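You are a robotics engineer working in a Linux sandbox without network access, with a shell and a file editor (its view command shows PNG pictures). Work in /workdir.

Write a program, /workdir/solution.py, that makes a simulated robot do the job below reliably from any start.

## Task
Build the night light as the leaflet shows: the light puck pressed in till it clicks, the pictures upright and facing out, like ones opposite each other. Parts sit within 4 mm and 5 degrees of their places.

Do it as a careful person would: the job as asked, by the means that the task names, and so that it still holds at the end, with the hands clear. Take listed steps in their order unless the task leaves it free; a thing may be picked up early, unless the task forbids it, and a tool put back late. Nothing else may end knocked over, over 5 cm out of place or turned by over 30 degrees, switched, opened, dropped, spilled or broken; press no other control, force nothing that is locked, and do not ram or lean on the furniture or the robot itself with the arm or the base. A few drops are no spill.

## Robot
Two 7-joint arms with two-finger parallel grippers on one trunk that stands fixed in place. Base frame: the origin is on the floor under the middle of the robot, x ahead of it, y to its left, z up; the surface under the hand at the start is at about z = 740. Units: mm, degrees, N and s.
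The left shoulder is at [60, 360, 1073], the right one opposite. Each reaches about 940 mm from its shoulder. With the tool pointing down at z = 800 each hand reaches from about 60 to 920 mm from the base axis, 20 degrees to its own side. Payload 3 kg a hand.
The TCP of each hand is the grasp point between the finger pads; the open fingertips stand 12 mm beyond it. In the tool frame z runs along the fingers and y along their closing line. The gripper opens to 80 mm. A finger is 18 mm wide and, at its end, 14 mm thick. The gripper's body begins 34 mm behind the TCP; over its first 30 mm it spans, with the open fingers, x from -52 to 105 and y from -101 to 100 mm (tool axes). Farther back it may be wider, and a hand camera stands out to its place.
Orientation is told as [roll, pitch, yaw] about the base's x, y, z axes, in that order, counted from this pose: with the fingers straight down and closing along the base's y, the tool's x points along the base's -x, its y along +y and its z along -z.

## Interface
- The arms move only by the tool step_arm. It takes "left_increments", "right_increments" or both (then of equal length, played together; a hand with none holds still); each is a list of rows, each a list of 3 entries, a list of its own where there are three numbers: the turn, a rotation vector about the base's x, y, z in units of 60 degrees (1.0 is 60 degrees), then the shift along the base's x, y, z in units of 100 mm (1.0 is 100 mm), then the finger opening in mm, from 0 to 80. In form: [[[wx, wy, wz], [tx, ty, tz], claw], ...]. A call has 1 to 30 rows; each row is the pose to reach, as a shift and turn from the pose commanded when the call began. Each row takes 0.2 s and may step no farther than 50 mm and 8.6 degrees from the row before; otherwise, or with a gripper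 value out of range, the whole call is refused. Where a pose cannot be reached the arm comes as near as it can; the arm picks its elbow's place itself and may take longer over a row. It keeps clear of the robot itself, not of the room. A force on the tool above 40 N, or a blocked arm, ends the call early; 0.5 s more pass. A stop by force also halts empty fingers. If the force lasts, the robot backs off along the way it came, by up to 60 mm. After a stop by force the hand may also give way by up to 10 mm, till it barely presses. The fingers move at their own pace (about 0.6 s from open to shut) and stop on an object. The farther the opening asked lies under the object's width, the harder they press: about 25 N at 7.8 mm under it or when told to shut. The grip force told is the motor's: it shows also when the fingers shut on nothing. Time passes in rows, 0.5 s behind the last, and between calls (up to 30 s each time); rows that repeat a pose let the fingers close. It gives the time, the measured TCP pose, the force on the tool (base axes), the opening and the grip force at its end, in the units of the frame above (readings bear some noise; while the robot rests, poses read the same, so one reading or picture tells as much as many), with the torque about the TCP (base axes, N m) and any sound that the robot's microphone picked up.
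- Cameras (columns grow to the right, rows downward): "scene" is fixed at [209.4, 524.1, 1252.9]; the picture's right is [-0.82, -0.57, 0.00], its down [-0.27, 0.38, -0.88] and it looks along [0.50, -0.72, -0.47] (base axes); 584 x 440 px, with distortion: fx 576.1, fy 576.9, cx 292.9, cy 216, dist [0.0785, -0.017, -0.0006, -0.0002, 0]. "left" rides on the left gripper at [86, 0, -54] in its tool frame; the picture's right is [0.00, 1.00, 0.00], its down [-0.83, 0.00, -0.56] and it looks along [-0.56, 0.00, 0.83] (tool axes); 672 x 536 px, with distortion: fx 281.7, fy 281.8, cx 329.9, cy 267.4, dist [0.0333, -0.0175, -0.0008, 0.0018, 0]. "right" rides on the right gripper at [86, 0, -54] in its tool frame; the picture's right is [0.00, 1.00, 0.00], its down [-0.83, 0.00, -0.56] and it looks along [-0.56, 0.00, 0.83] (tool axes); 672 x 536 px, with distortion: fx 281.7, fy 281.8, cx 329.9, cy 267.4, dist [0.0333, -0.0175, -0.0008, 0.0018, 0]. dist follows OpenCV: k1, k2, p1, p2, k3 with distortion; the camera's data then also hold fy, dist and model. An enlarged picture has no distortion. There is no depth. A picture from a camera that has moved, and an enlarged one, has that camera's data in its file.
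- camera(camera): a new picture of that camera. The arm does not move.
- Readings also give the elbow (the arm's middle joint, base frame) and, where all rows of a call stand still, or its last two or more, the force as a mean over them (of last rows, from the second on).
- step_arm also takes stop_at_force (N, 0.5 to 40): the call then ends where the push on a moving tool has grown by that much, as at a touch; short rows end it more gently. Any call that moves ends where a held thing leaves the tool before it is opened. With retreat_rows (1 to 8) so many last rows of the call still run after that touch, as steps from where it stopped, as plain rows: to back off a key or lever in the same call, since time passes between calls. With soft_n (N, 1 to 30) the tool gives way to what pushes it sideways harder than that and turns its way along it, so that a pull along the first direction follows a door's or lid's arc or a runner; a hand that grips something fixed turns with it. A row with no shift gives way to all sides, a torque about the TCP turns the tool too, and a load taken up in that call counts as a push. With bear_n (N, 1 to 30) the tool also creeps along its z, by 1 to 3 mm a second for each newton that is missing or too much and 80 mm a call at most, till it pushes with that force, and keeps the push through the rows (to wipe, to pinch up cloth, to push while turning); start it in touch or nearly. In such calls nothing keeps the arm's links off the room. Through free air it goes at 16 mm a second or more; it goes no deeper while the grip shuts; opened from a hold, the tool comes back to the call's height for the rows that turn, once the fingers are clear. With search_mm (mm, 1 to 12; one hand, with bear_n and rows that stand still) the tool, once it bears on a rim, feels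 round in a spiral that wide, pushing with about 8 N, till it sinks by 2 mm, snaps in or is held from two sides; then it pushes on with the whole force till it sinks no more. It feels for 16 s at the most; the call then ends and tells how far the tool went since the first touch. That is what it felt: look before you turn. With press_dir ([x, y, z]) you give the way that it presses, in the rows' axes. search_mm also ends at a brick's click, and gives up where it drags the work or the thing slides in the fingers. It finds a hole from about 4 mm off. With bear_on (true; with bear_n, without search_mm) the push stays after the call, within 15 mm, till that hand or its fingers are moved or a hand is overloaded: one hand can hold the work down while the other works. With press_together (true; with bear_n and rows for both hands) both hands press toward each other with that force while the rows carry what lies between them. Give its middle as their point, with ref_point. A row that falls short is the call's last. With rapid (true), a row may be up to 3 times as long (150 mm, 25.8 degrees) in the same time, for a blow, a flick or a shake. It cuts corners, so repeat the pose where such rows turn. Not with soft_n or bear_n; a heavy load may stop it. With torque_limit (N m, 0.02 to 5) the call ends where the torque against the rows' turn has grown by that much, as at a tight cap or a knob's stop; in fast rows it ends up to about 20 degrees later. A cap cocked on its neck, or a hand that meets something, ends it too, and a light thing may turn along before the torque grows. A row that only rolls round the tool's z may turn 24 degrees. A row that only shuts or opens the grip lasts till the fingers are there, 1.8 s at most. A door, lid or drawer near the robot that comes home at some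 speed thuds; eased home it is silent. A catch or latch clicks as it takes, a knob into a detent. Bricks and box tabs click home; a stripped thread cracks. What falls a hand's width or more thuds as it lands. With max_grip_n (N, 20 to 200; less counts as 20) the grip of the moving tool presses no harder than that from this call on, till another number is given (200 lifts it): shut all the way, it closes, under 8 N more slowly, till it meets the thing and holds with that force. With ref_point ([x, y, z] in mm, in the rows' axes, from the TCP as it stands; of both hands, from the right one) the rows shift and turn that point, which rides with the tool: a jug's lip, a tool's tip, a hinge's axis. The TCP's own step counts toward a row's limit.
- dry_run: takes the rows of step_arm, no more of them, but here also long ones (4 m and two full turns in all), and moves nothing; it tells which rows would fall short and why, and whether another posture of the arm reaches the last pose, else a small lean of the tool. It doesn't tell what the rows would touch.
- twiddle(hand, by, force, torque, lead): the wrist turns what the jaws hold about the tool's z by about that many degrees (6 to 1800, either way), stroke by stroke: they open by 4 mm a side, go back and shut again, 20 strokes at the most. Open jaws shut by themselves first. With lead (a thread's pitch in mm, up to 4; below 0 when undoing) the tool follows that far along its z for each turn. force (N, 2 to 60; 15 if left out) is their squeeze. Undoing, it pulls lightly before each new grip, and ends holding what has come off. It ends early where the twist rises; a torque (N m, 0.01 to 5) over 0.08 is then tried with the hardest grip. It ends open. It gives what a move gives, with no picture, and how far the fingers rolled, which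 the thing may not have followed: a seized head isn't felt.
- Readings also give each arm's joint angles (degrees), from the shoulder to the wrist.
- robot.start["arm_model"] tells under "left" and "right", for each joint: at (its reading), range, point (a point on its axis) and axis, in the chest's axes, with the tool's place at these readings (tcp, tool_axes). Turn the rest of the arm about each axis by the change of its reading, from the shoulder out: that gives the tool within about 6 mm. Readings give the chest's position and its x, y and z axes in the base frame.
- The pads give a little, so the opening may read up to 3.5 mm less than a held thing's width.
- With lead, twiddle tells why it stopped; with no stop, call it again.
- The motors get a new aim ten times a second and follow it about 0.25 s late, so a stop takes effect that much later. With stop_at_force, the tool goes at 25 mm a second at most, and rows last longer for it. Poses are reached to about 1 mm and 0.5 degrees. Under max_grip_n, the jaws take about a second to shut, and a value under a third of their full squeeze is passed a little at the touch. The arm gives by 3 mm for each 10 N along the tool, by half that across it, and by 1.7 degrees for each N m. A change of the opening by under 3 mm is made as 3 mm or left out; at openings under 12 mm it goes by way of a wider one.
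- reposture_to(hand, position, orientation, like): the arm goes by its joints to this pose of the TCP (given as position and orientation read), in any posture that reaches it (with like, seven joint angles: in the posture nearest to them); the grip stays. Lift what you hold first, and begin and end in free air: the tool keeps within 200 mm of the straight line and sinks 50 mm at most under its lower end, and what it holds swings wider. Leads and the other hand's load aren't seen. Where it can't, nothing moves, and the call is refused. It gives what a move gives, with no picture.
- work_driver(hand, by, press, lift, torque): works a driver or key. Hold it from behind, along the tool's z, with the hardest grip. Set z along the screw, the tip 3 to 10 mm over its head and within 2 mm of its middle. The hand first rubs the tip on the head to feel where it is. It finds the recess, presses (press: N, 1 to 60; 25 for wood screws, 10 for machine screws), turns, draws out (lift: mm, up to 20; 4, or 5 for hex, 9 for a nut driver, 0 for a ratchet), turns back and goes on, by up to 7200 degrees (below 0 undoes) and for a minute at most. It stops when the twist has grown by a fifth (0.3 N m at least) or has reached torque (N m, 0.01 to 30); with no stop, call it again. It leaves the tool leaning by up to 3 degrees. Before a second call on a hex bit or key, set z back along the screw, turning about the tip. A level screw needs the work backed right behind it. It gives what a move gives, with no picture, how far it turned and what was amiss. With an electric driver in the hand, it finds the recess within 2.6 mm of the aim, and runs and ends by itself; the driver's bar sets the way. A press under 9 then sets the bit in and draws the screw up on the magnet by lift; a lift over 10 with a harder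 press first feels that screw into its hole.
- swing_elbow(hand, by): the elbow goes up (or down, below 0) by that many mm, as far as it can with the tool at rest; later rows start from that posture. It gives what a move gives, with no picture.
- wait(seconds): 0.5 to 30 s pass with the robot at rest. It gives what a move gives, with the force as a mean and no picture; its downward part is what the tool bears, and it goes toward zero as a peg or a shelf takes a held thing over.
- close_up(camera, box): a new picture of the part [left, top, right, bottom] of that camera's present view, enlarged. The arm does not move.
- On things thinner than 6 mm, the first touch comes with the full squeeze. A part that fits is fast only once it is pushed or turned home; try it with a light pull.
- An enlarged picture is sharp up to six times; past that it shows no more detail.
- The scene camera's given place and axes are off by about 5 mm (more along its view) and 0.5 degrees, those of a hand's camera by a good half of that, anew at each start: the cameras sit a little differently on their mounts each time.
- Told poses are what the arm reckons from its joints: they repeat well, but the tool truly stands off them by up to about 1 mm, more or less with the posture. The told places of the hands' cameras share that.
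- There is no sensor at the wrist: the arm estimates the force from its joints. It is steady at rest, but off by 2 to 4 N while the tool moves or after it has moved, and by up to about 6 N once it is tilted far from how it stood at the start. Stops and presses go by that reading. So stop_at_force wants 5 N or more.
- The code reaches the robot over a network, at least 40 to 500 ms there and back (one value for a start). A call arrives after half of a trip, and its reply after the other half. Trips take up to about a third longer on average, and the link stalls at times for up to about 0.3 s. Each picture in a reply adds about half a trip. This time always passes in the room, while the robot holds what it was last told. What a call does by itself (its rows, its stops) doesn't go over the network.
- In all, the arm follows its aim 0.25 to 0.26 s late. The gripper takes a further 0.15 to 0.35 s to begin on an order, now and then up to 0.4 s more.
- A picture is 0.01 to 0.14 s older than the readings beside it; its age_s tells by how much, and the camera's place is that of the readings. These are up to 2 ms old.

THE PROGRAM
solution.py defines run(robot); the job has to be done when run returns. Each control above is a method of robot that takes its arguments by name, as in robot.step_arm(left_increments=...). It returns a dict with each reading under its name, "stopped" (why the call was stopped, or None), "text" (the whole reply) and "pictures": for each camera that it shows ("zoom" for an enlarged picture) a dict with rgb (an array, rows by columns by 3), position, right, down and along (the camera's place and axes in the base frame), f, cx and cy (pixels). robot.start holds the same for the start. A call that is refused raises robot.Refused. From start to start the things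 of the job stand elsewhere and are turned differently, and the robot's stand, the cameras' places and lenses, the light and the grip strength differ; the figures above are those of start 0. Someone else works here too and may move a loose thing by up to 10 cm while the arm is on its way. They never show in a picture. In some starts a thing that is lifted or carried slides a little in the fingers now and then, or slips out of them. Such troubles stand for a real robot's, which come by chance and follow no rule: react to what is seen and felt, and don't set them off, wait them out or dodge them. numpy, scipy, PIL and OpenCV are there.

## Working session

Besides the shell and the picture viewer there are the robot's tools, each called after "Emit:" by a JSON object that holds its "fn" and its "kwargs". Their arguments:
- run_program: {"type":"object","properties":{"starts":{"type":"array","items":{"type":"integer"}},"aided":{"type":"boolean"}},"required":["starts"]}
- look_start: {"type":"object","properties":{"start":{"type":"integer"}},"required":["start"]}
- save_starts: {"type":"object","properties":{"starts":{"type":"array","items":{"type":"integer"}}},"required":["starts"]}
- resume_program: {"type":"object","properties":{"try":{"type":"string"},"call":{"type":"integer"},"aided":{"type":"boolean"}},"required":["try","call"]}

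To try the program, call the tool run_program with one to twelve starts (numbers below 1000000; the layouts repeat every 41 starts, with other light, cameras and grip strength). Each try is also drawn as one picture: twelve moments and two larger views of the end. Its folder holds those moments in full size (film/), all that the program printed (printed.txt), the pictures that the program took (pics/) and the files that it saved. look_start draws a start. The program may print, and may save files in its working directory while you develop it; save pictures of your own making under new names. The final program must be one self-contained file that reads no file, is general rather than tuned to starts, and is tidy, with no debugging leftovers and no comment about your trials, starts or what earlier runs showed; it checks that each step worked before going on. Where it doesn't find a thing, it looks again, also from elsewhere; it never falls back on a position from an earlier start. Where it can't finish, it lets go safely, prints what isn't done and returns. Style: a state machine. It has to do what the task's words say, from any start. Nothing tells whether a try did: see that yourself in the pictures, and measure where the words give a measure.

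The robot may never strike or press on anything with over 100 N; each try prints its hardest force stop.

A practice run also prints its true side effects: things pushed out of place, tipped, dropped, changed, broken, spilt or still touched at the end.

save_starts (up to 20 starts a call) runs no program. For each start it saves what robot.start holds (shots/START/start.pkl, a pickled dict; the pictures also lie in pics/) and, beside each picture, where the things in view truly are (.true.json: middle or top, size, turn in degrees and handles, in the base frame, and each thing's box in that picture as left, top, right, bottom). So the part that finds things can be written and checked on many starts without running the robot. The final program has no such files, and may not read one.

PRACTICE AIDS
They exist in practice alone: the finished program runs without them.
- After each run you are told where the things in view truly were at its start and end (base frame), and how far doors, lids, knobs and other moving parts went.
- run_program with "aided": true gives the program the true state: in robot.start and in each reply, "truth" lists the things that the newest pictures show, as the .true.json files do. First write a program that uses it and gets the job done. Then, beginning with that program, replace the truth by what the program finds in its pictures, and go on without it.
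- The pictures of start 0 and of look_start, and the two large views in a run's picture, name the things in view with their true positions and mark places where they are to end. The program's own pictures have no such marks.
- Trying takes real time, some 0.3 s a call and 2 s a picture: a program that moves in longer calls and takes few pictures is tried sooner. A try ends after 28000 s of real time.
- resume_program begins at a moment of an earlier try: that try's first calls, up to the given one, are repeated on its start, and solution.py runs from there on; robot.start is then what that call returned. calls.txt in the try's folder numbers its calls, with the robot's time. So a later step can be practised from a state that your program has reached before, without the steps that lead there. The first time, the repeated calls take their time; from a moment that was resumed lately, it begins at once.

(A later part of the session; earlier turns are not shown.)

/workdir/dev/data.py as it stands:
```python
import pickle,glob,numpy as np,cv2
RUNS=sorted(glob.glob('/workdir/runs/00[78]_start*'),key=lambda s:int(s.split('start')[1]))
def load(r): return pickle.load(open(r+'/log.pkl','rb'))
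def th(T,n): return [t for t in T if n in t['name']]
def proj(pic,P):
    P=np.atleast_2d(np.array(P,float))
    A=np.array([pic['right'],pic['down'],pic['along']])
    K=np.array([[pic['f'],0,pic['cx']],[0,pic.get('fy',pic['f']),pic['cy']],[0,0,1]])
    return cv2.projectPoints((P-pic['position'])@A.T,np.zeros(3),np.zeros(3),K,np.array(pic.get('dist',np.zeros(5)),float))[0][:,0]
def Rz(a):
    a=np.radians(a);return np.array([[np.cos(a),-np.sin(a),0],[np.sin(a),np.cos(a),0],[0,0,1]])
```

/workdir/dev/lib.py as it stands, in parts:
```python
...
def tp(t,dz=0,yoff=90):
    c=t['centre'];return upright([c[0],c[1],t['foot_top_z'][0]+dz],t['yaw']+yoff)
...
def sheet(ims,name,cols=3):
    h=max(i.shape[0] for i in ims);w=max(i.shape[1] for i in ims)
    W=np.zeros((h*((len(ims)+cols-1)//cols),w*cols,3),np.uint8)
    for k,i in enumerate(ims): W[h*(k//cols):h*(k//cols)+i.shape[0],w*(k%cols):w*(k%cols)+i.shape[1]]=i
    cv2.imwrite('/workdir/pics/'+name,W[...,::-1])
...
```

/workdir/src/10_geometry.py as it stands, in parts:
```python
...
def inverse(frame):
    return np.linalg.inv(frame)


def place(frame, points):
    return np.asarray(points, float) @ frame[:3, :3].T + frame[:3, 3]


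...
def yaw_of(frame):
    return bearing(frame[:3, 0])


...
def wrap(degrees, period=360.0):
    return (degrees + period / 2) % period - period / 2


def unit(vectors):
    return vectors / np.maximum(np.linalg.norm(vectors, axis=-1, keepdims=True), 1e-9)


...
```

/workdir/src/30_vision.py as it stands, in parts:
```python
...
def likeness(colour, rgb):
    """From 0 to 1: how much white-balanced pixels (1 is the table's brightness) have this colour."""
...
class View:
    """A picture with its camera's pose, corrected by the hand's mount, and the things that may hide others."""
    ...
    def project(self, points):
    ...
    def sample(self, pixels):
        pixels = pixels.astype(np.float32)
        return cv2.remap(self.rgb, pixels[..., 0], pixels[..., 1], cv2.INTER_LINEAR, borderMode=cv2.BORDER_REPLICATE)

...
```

View /workdir/pics/m.png

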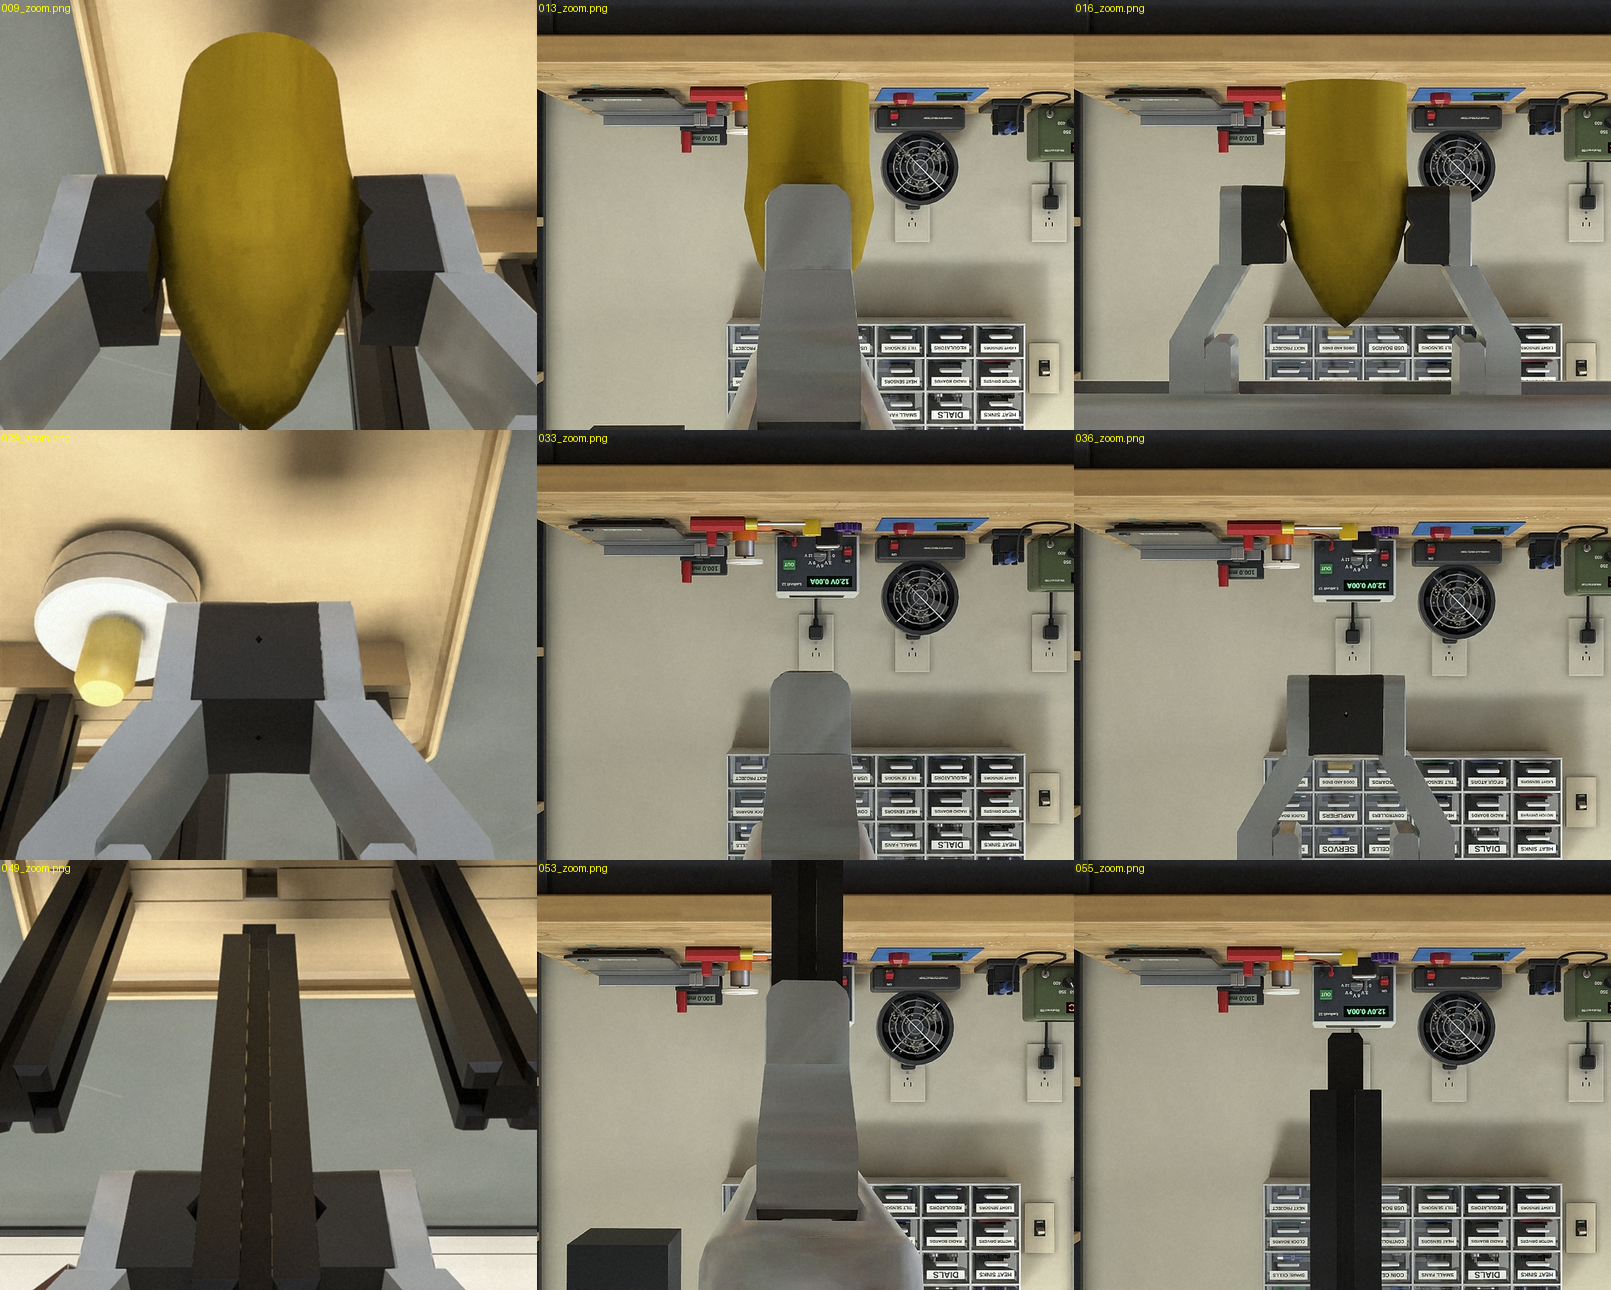

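```bash
cd /workdir/dev; cat > m1.py <<'E'
from lib import *
import pickle
log=pickle.load(open('../runs/009_start1/log.pkl','rb'))
cal=pickle.load(open('cal.pkl','rb'))
r=[r for r in RUNS if r.endswith('start1')][0]
for i,e in enumerate(log): print(i,e['tag'],e['side'],e['p'],e['p2'],e['opening'],e['o2'])
# rectify onto a vertical plane through the other hand's TCP
ims=[]
for i in (1,2,8,10,12):
    e=log[i]
    M,white,_=cal[r,e['side']]
    v=View(e['pic'],M,white)
    c=e['p2']; n=v.frame[:3,2].copy(); n[2]=0; n=unit(n); u=np.cross(n,UP)
    s=8
    half=40 if e['tag']!='roof' else 65
    z0,z1={'dif':(-45,35),'post':(-100,-20),'roof':(-60,20)}[e['tag']]
    U,Z=np.meshgrid(np.arange(-half,half,1/s),np.arange(z1,z0,-1/s))
    P=c+U[...,None]*u+Z[...,None]*UP
    im=np.clip(v.sample(v.project(P))*200,0,255).astype(np.uint8)
    if e['tag']=='dif':
        y=likeness('yellow',v.sample(v.project(P)))>0.5
        for k in range(0,len(y),16):
            w=np.flatnonzero(y[k])
            if len(w): print(f"{Z[k,0]:.1f} {U[0,w[0]]:.2f} {U[0,w[-1]]:.2f} r={(U[0,w[-1]]-U[0,w[0]])/2:.2f}")
    for z in range(z0,z1,10):
        k=int((z1-z)*s)-1; im[k,::4]=(255,0,0); cv2.putText(im,str(z),(0,k),0,.4,(255,0,0))
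    for x in range(-60,60,10):
        k=int((x+half)*s)
        if 0<=k<im.shape[1]: im[::4,k]=(255,0,0)
    ims.append(im)
sheet(ims[:4],'m.png',2); sheet(ims[4:],'m2.png',1)
E
python3 m1.py
```

```text
0 difown left [677.7 179.9 819.5] [ 520.3 -150.2 1050.9] 27.9 80.1
1 dif right [ 520.3 -150.2 1050.9] [ 520.4   49.7 1014.7] 80.1 27.9
2 dif right [ 520.3 -150.2 1050.9] [ 520.2   50.1 1014.8] 80.1 27.9
3 puckown left [683.9 272.1 816.3] [ 520.3 -150.2 1050.9] 0.0 80.1
4 puck right [ 520.3 -150.2 1050.9] [ 519.7   49.8 1027.7] 80.1 0.0
5 puck right [ 520.3 -150.2 1050.9] [ 520.1   49.6 1027.3] 80.1 0.0
6 postown left [776.1 206.  874.3] [ 520.3 -150.2 1050.9] 15.9 80.1
7 post right [ 520.3 -150.2 1050.9] [ 519.2   49.2 1001.8] 80.1 15.9
8 post right [ 520.3 -150.2 1050.9] [ 520.5   49.8 1089.6] 80.1 15.9
9 post right [ 520.3 -150.2 1050.9] [ 520.3   49.8 1001. ] 80.1 15.9
10 post right [ 520.3 -150.2 1050.9] [ 520.    49.7 1089.5] 80.1 15.9
11 roofown right [ 743.1 -315.7  989.7] [ 520.1  150.1 1050.4] 20.7 79.8
12 roof left [ 520.1  150.1 1050.4] [ 519.6  -90.2 1044.5] 79.8 20.7
13 roof left [ 520.1  150.1 1050.4] [ 520.6  -89.8 1010.1] 79.8 20.7
14 roof left [ 520.1  150.1 1050.4] [ 520.4  -90.1 1030.1] 79.8 20.7
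7.0 -9.75 -9.50 r=0.12
5.0 -10.88 12.12 r=11.50
3.0 -11.62 12.75 r=12.19
1.0 -12.12 13.25 r=12.69
-1.0 -12.62 13.75 r=13.19
-3.0 -13.12 14.25 r=13.69
-5.0 -23.25 14.75 r=19.00
-7.0 -14.12 15.25 r=14.69
-9.0 -14.25 15.38 r=14.81
-11.0 -14.00 15.12 r=14.56
-13.0 -13.75 15.00 r=14.38
-15.0 -13.62 14.75 r=14.19
-17.0 -13.38 14.50 r=13.94
-19.0 -13.38 14.50 r=13.94
-21.0 -13.38 14.50 r=13.94
-23.0 -13.38 14.50 r=13.94
-25.0 -13.38 14.38 r=13.88
-27.0 -13.38 14.50 r=13.94
-29.0 -13.38 14.50 r=13.94
-31.0 -21.62 14.50 r=18.06
-33.0 -13.50 15.00 r=14.25
-35.0 -13.38 15.12 r=14.25
-37.0 -9.12 10.25 r=9.69
19.0 0.25 2.12 r=0.94
17.0 -2.62 4.75 r=3.69
15.0 -4.38 6.50 r=5.44
13.0 -5.62 7.62 r=6.62
11.0 -6.75 8.75 r=7.75
9.0 -8.00 9.88 r=8.94
7.0 -9.25 11.12 r=10.19
5.0 -10.38 12.12 r=11.25
3.0 -11.25 12.88 r=12.06
1.0 -11.75 14.62 r=13.19
-1.0 -12.25 14.75 r=13.50
-3.0 -12.75 15.50 r=14.12
-5.0 -13.25 14.62 r=13.94
-7.0 -13.25 14.75 r=14.00
-9.0 -13.25 14.88 r=14.06
-11.0 -13.50 14.62 r=14.06
-13.0 -13.62 15.00 r=14.31
-15.0 -13.50 14.88 r=14.19
-17.0 -13.25 14.62 r=13.94
-19.0 -13.25 14.50 r=13.88
-21.0 -13.25 14.50 r=13.88
-23.0 -13.25 14.50 r=13.88
-25.0 -13.38 14.38 r=13.88
-27.0 -13.38 14.50 r=13.94
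-29.0 -13.38 14.38 r=13.88
-31.0 -34.50 14.38 r=24.44
-33.0 -13.50 15.12 r=14.31
-35.0 -13.62 15.25 r=14.44
-37.0 -10.00 13.00 r=11.50
```

View /workdir/pics/m.png

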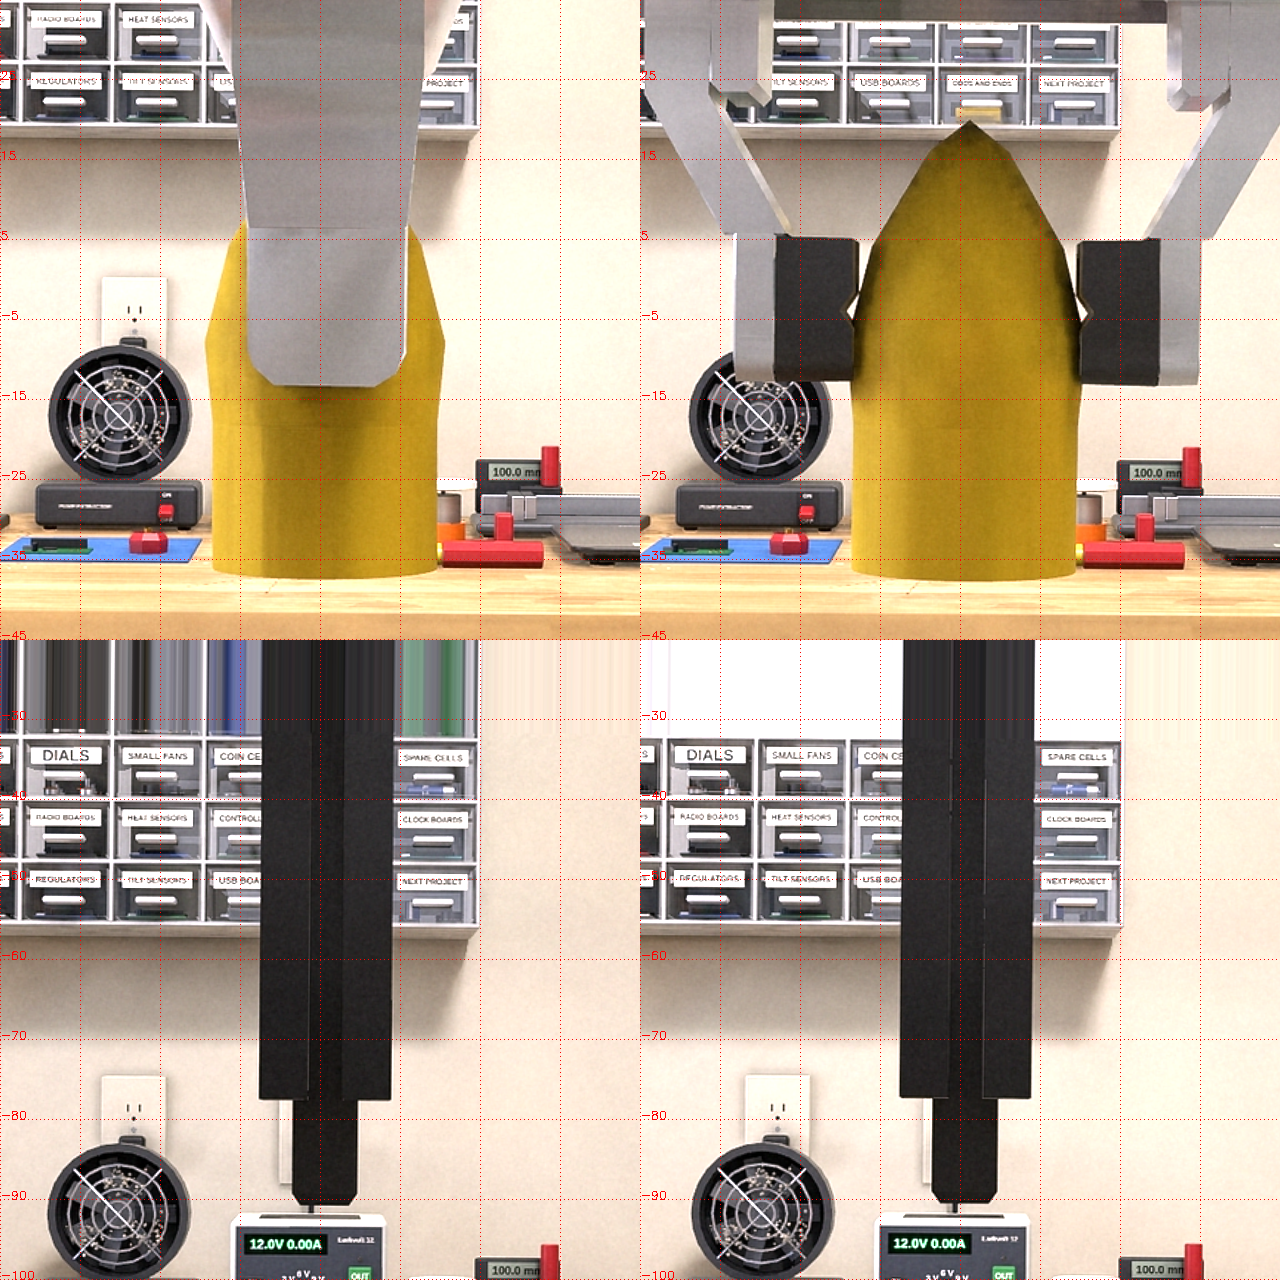

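View /workdir/pics/m2.png

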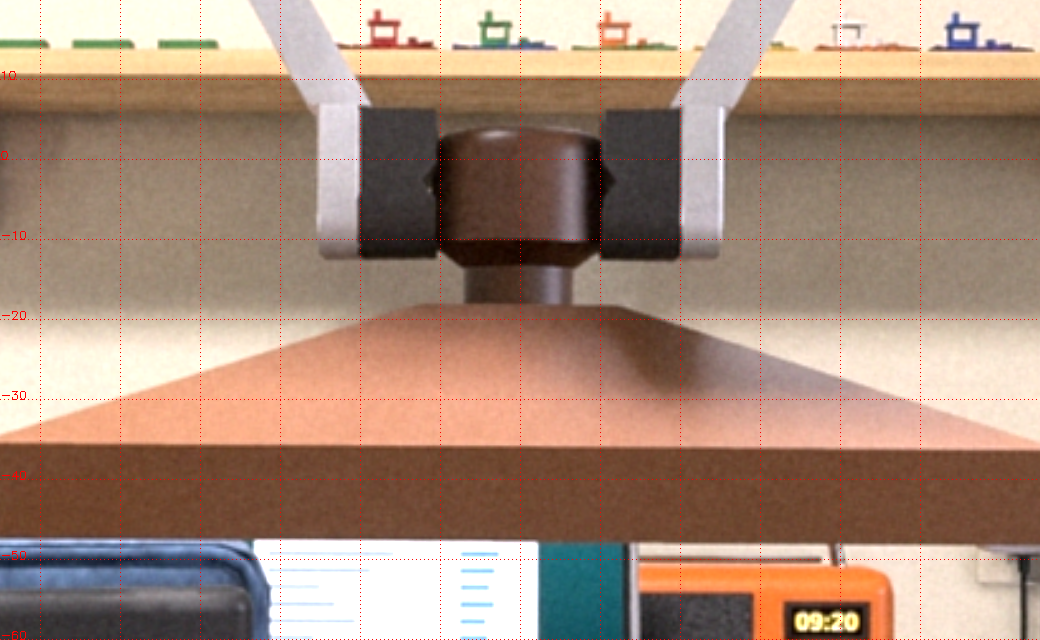

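```bash
cd /workdir/dev; cat > m2.py <<'E'
from lib import *
import pickle
cal=pickle.load(open('cal.pkl','rb'))
ims=[]
for r in (RUNS[3],RUNS[7],RUNS[10]):
    log,T=load(r)
    for side in ('left','right'):
        ims.append([e for e in log if e['tag']=='survey' and e['side']==side][0]['pic']['rgb'])
sheet(ims,'m.png',2)
for r in RUNS:
    log,T=load(r)
    A=tp(th(T,'beige')[0]);G=tp(th(T,'green')[0]);B=tp(th(T,'base')[0])
    print(r.split('start')[1],A[:2,3],round(yaw_of(A)),G[:2,3],round(yaw_of(G)),B[:2,3],round(wrap(yaw_of(B),90)),'reach',round(math.dist(B[:2,3],(60,360))),round(math.dist(B[:2,3],(60,-360))),'gap',round(math.dist(A[:2,3],G[:2,3])), 'puck',place(inverse(A),th(T,'puck')[0]['centre'])[:2],'dif',place(inverse(A),th(T,'diff')[0]['centre'])[:2])
E
python3 m2.py
```

```text
0 [630. 190.] -9 [ 640. -301.] -16 [661. -70.] 18 reach 739 667 gap 491 puck [11.95 14.04] dif [  8.4  -59.42]
1 [722. 230.] -3 [ 749. -264.] -7 [741. -25.] 40 reach 782 759 gap 495 puck [-40.15  39.95] dif [-41.32 -52.23]
2 [639. 228.] 4 [ 631. -215.] 0 [621.  22.] -7 reach 655 679 gap 443 puck [-40.31  39.91] dif [-26.43 -48.27]
3 [633. 277.] 3 [ 651. -179.] -1 [683.  28.] -12 reach 706 734 gap 456 puck [-43.58  28.32] dif [ 13.15 -54.76]
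4 [729. 235.] -3 [ 718. -248.] -18 [755. -13.] -25 reach 789 777 gap 483 puck [-40.09  38.96] dif [-56.62 -66.05]
5 [662. 233.] -9 [ 697. -249.] -3 [687.   0.] -5 reach 723 723 gap 483 puck [-39.79  40.27] dif [-15.16 -44.92]
6 [631. 280.] 0 [ 644. -163.] 5 [669.  76.] 12 reach 672 749 gap 443 puck [-57.  32.] dif [-40. -40.]
7 [681. 180.] 0 [ 682. -292.] -24 [736. -30.] -43 reach 780 752 gap 472 puck [-60.  57.] dif [17. 28.]
8 [740. 181.] 1 [ 741. -282.] 2 [758. -59.] -15 reach 814 760 gap 463 puck [-66.66  20.17] dif [ -6.78 -44.89]
9 [720. 121.] 2 [ 756. -345.] 14 [730. -82.] 36 reach 803 725 gap 467 puck [-36.3  49.3] dif [-14.42 -40.52]
10 [707. 137.] -4 [ 739. -325.] 4 [841. -80.] 20 reach 896 830 gap 463 puck [-39.84  39.32] dif [-26.83 -75.05]
12 [624.  74.] 7 [ 635. -397.] 1 [ 680. -168.] -20 reach 814 649 gap 471 puck [-40.4   40.22] dif [ -0.17 -34.23]
13 [631. 130.] 0 [ 622. -350.] -16 [ 724. -115.] -9 reach 816 708 gap 480 puck [ 10. -10.] dif [-58. -32.]
15 [631. 180.] 0 [ 617. -273.] -17 [726. -31.] -38 reach 772 743 gap 453 puck [-40.  40.] dif [-19. -21.]
17 [631. 230.] 0 [ 650. -242.] 12 [628.   9.] 45 reach 668 677 gap 472 puck [-40.  40.] dif [-57. -21.]
18 [608.  94.] -13 [ 659. -400.] 12 [ 702. -125.] 2 reach 805 684 gap 497 puck [-45.5   19.26] dif [-10.26 -71.13]
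19 [630.  71.] 7 [ 628. -401.] -6 [ 706. -153.] 5 reach 825 678 gap 472 puck [-40.4   40.22] dif [-39.23 -40.52]
```

View /workdir/pics/m.png

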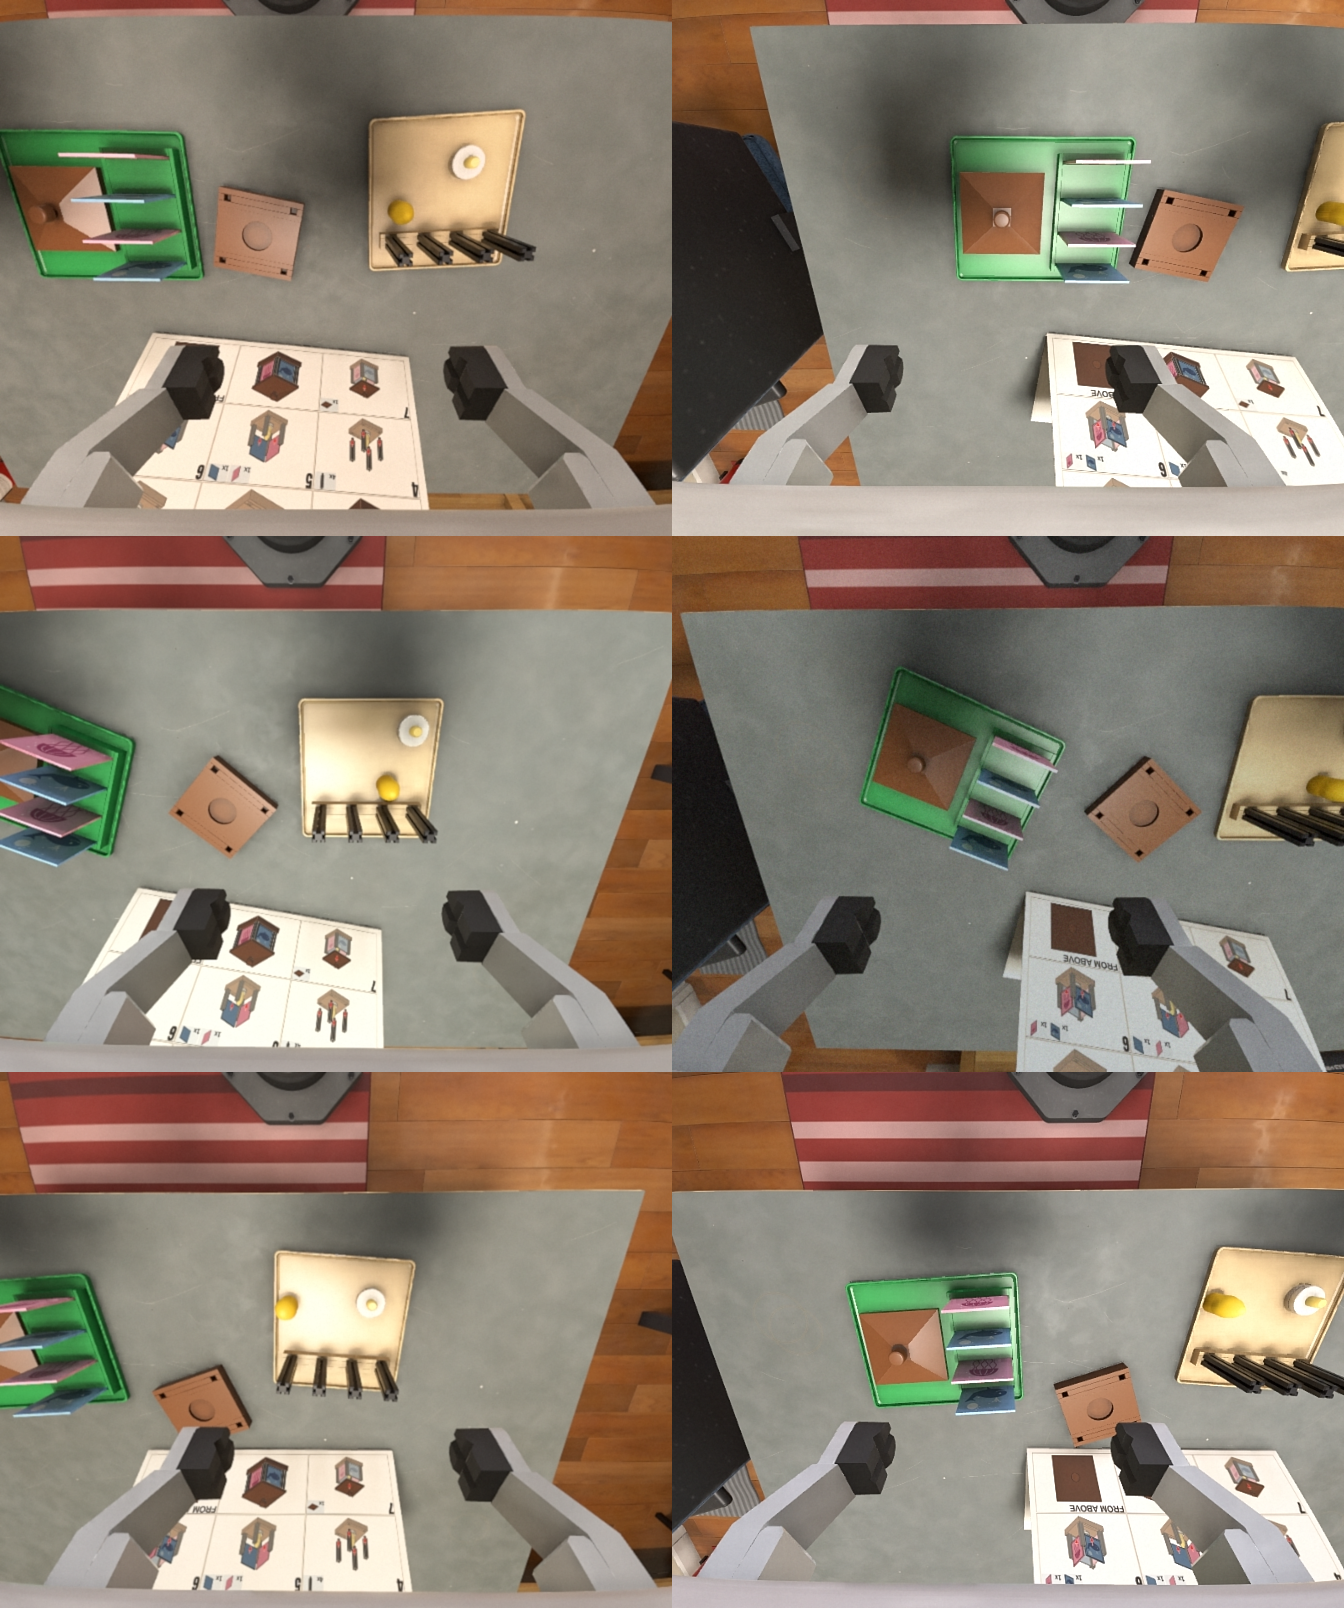

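```bash
cd /workdir/dev; cat > m3.py <<'E'
from lib import *
import pickle
cal=pickle.load(open('cal.pkl','rb'))
r=RUNS[3]; log,T=load(r)
print([(e['tag'],e['kind'],e['side']) for e in log])
ims=[]
def rect(e,F,z,hx,hy,s=3):
    M,white,_=cal[r,e['side']]; v=View(e['pic'],M,white)
    X,Y=np.meshgrid(np.arange(hx,-hx,-1/s),np.arange(hy,-hy,-1/s),indexing='ij')
    P=place(F,np.stack([X,Y,np.full(X.shape,z)],-1))
    im=np.clip(v.sample(v.project(P))*110,0,255).astype(np.uint8)
    for x in range(-100,101,20):
        im[int((hx-x)*s),::5]=(255,0,0); im[::5,int((hy-x)*s)]=(255,0,0)
    return im
A=tp(th(T,'beige')[0]);G=tp(th(T,'green')[0])
ims.append(rect([e for e in log if e['tag']=='survey' and e['side']=='left'][0],A,18,110,110))
ims.append(rect([e for e in log if e['tag']=='survey' and e['side']=='right'][0],G,22,110,130))
ims+= [e['pic']['rgb'] for e in log if e['tag'] in('panel','post')]
sheet(ims,'m.png',2)
E
python3 m3.py
```

```text
[('survey', 'left', 'left'), ('survey', 'right', 'right'), ('cal', 'zoom', 'right'), ('cal', 'zoom', 'right'), ('cal', 'zoom', 'right'), ('cal', 'zoom', 'right'), ('cal', 'zoom', 'right'), ('panel', 'right', 'right'), ('panel', 'zoom', 'right'), ('roof', 'right', 'right'), ('roof', 'zoom', 'right'), ('cal', 'zoom', 'left'), ('cal', 'zoom', 'left'), ('cal', 'zoom', 'left'), ('cal', 'zoom', 'left'), ('cal', 'zoom', 'left'), ('puck', 'left', 'left'), ('puck', 'zoom', 'left'), ('dif', 'left', 'left'), ('dif', 'zoom', 'left'), ('post', 'left', 'left'), ('post', 'zoom', 'left')]
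```

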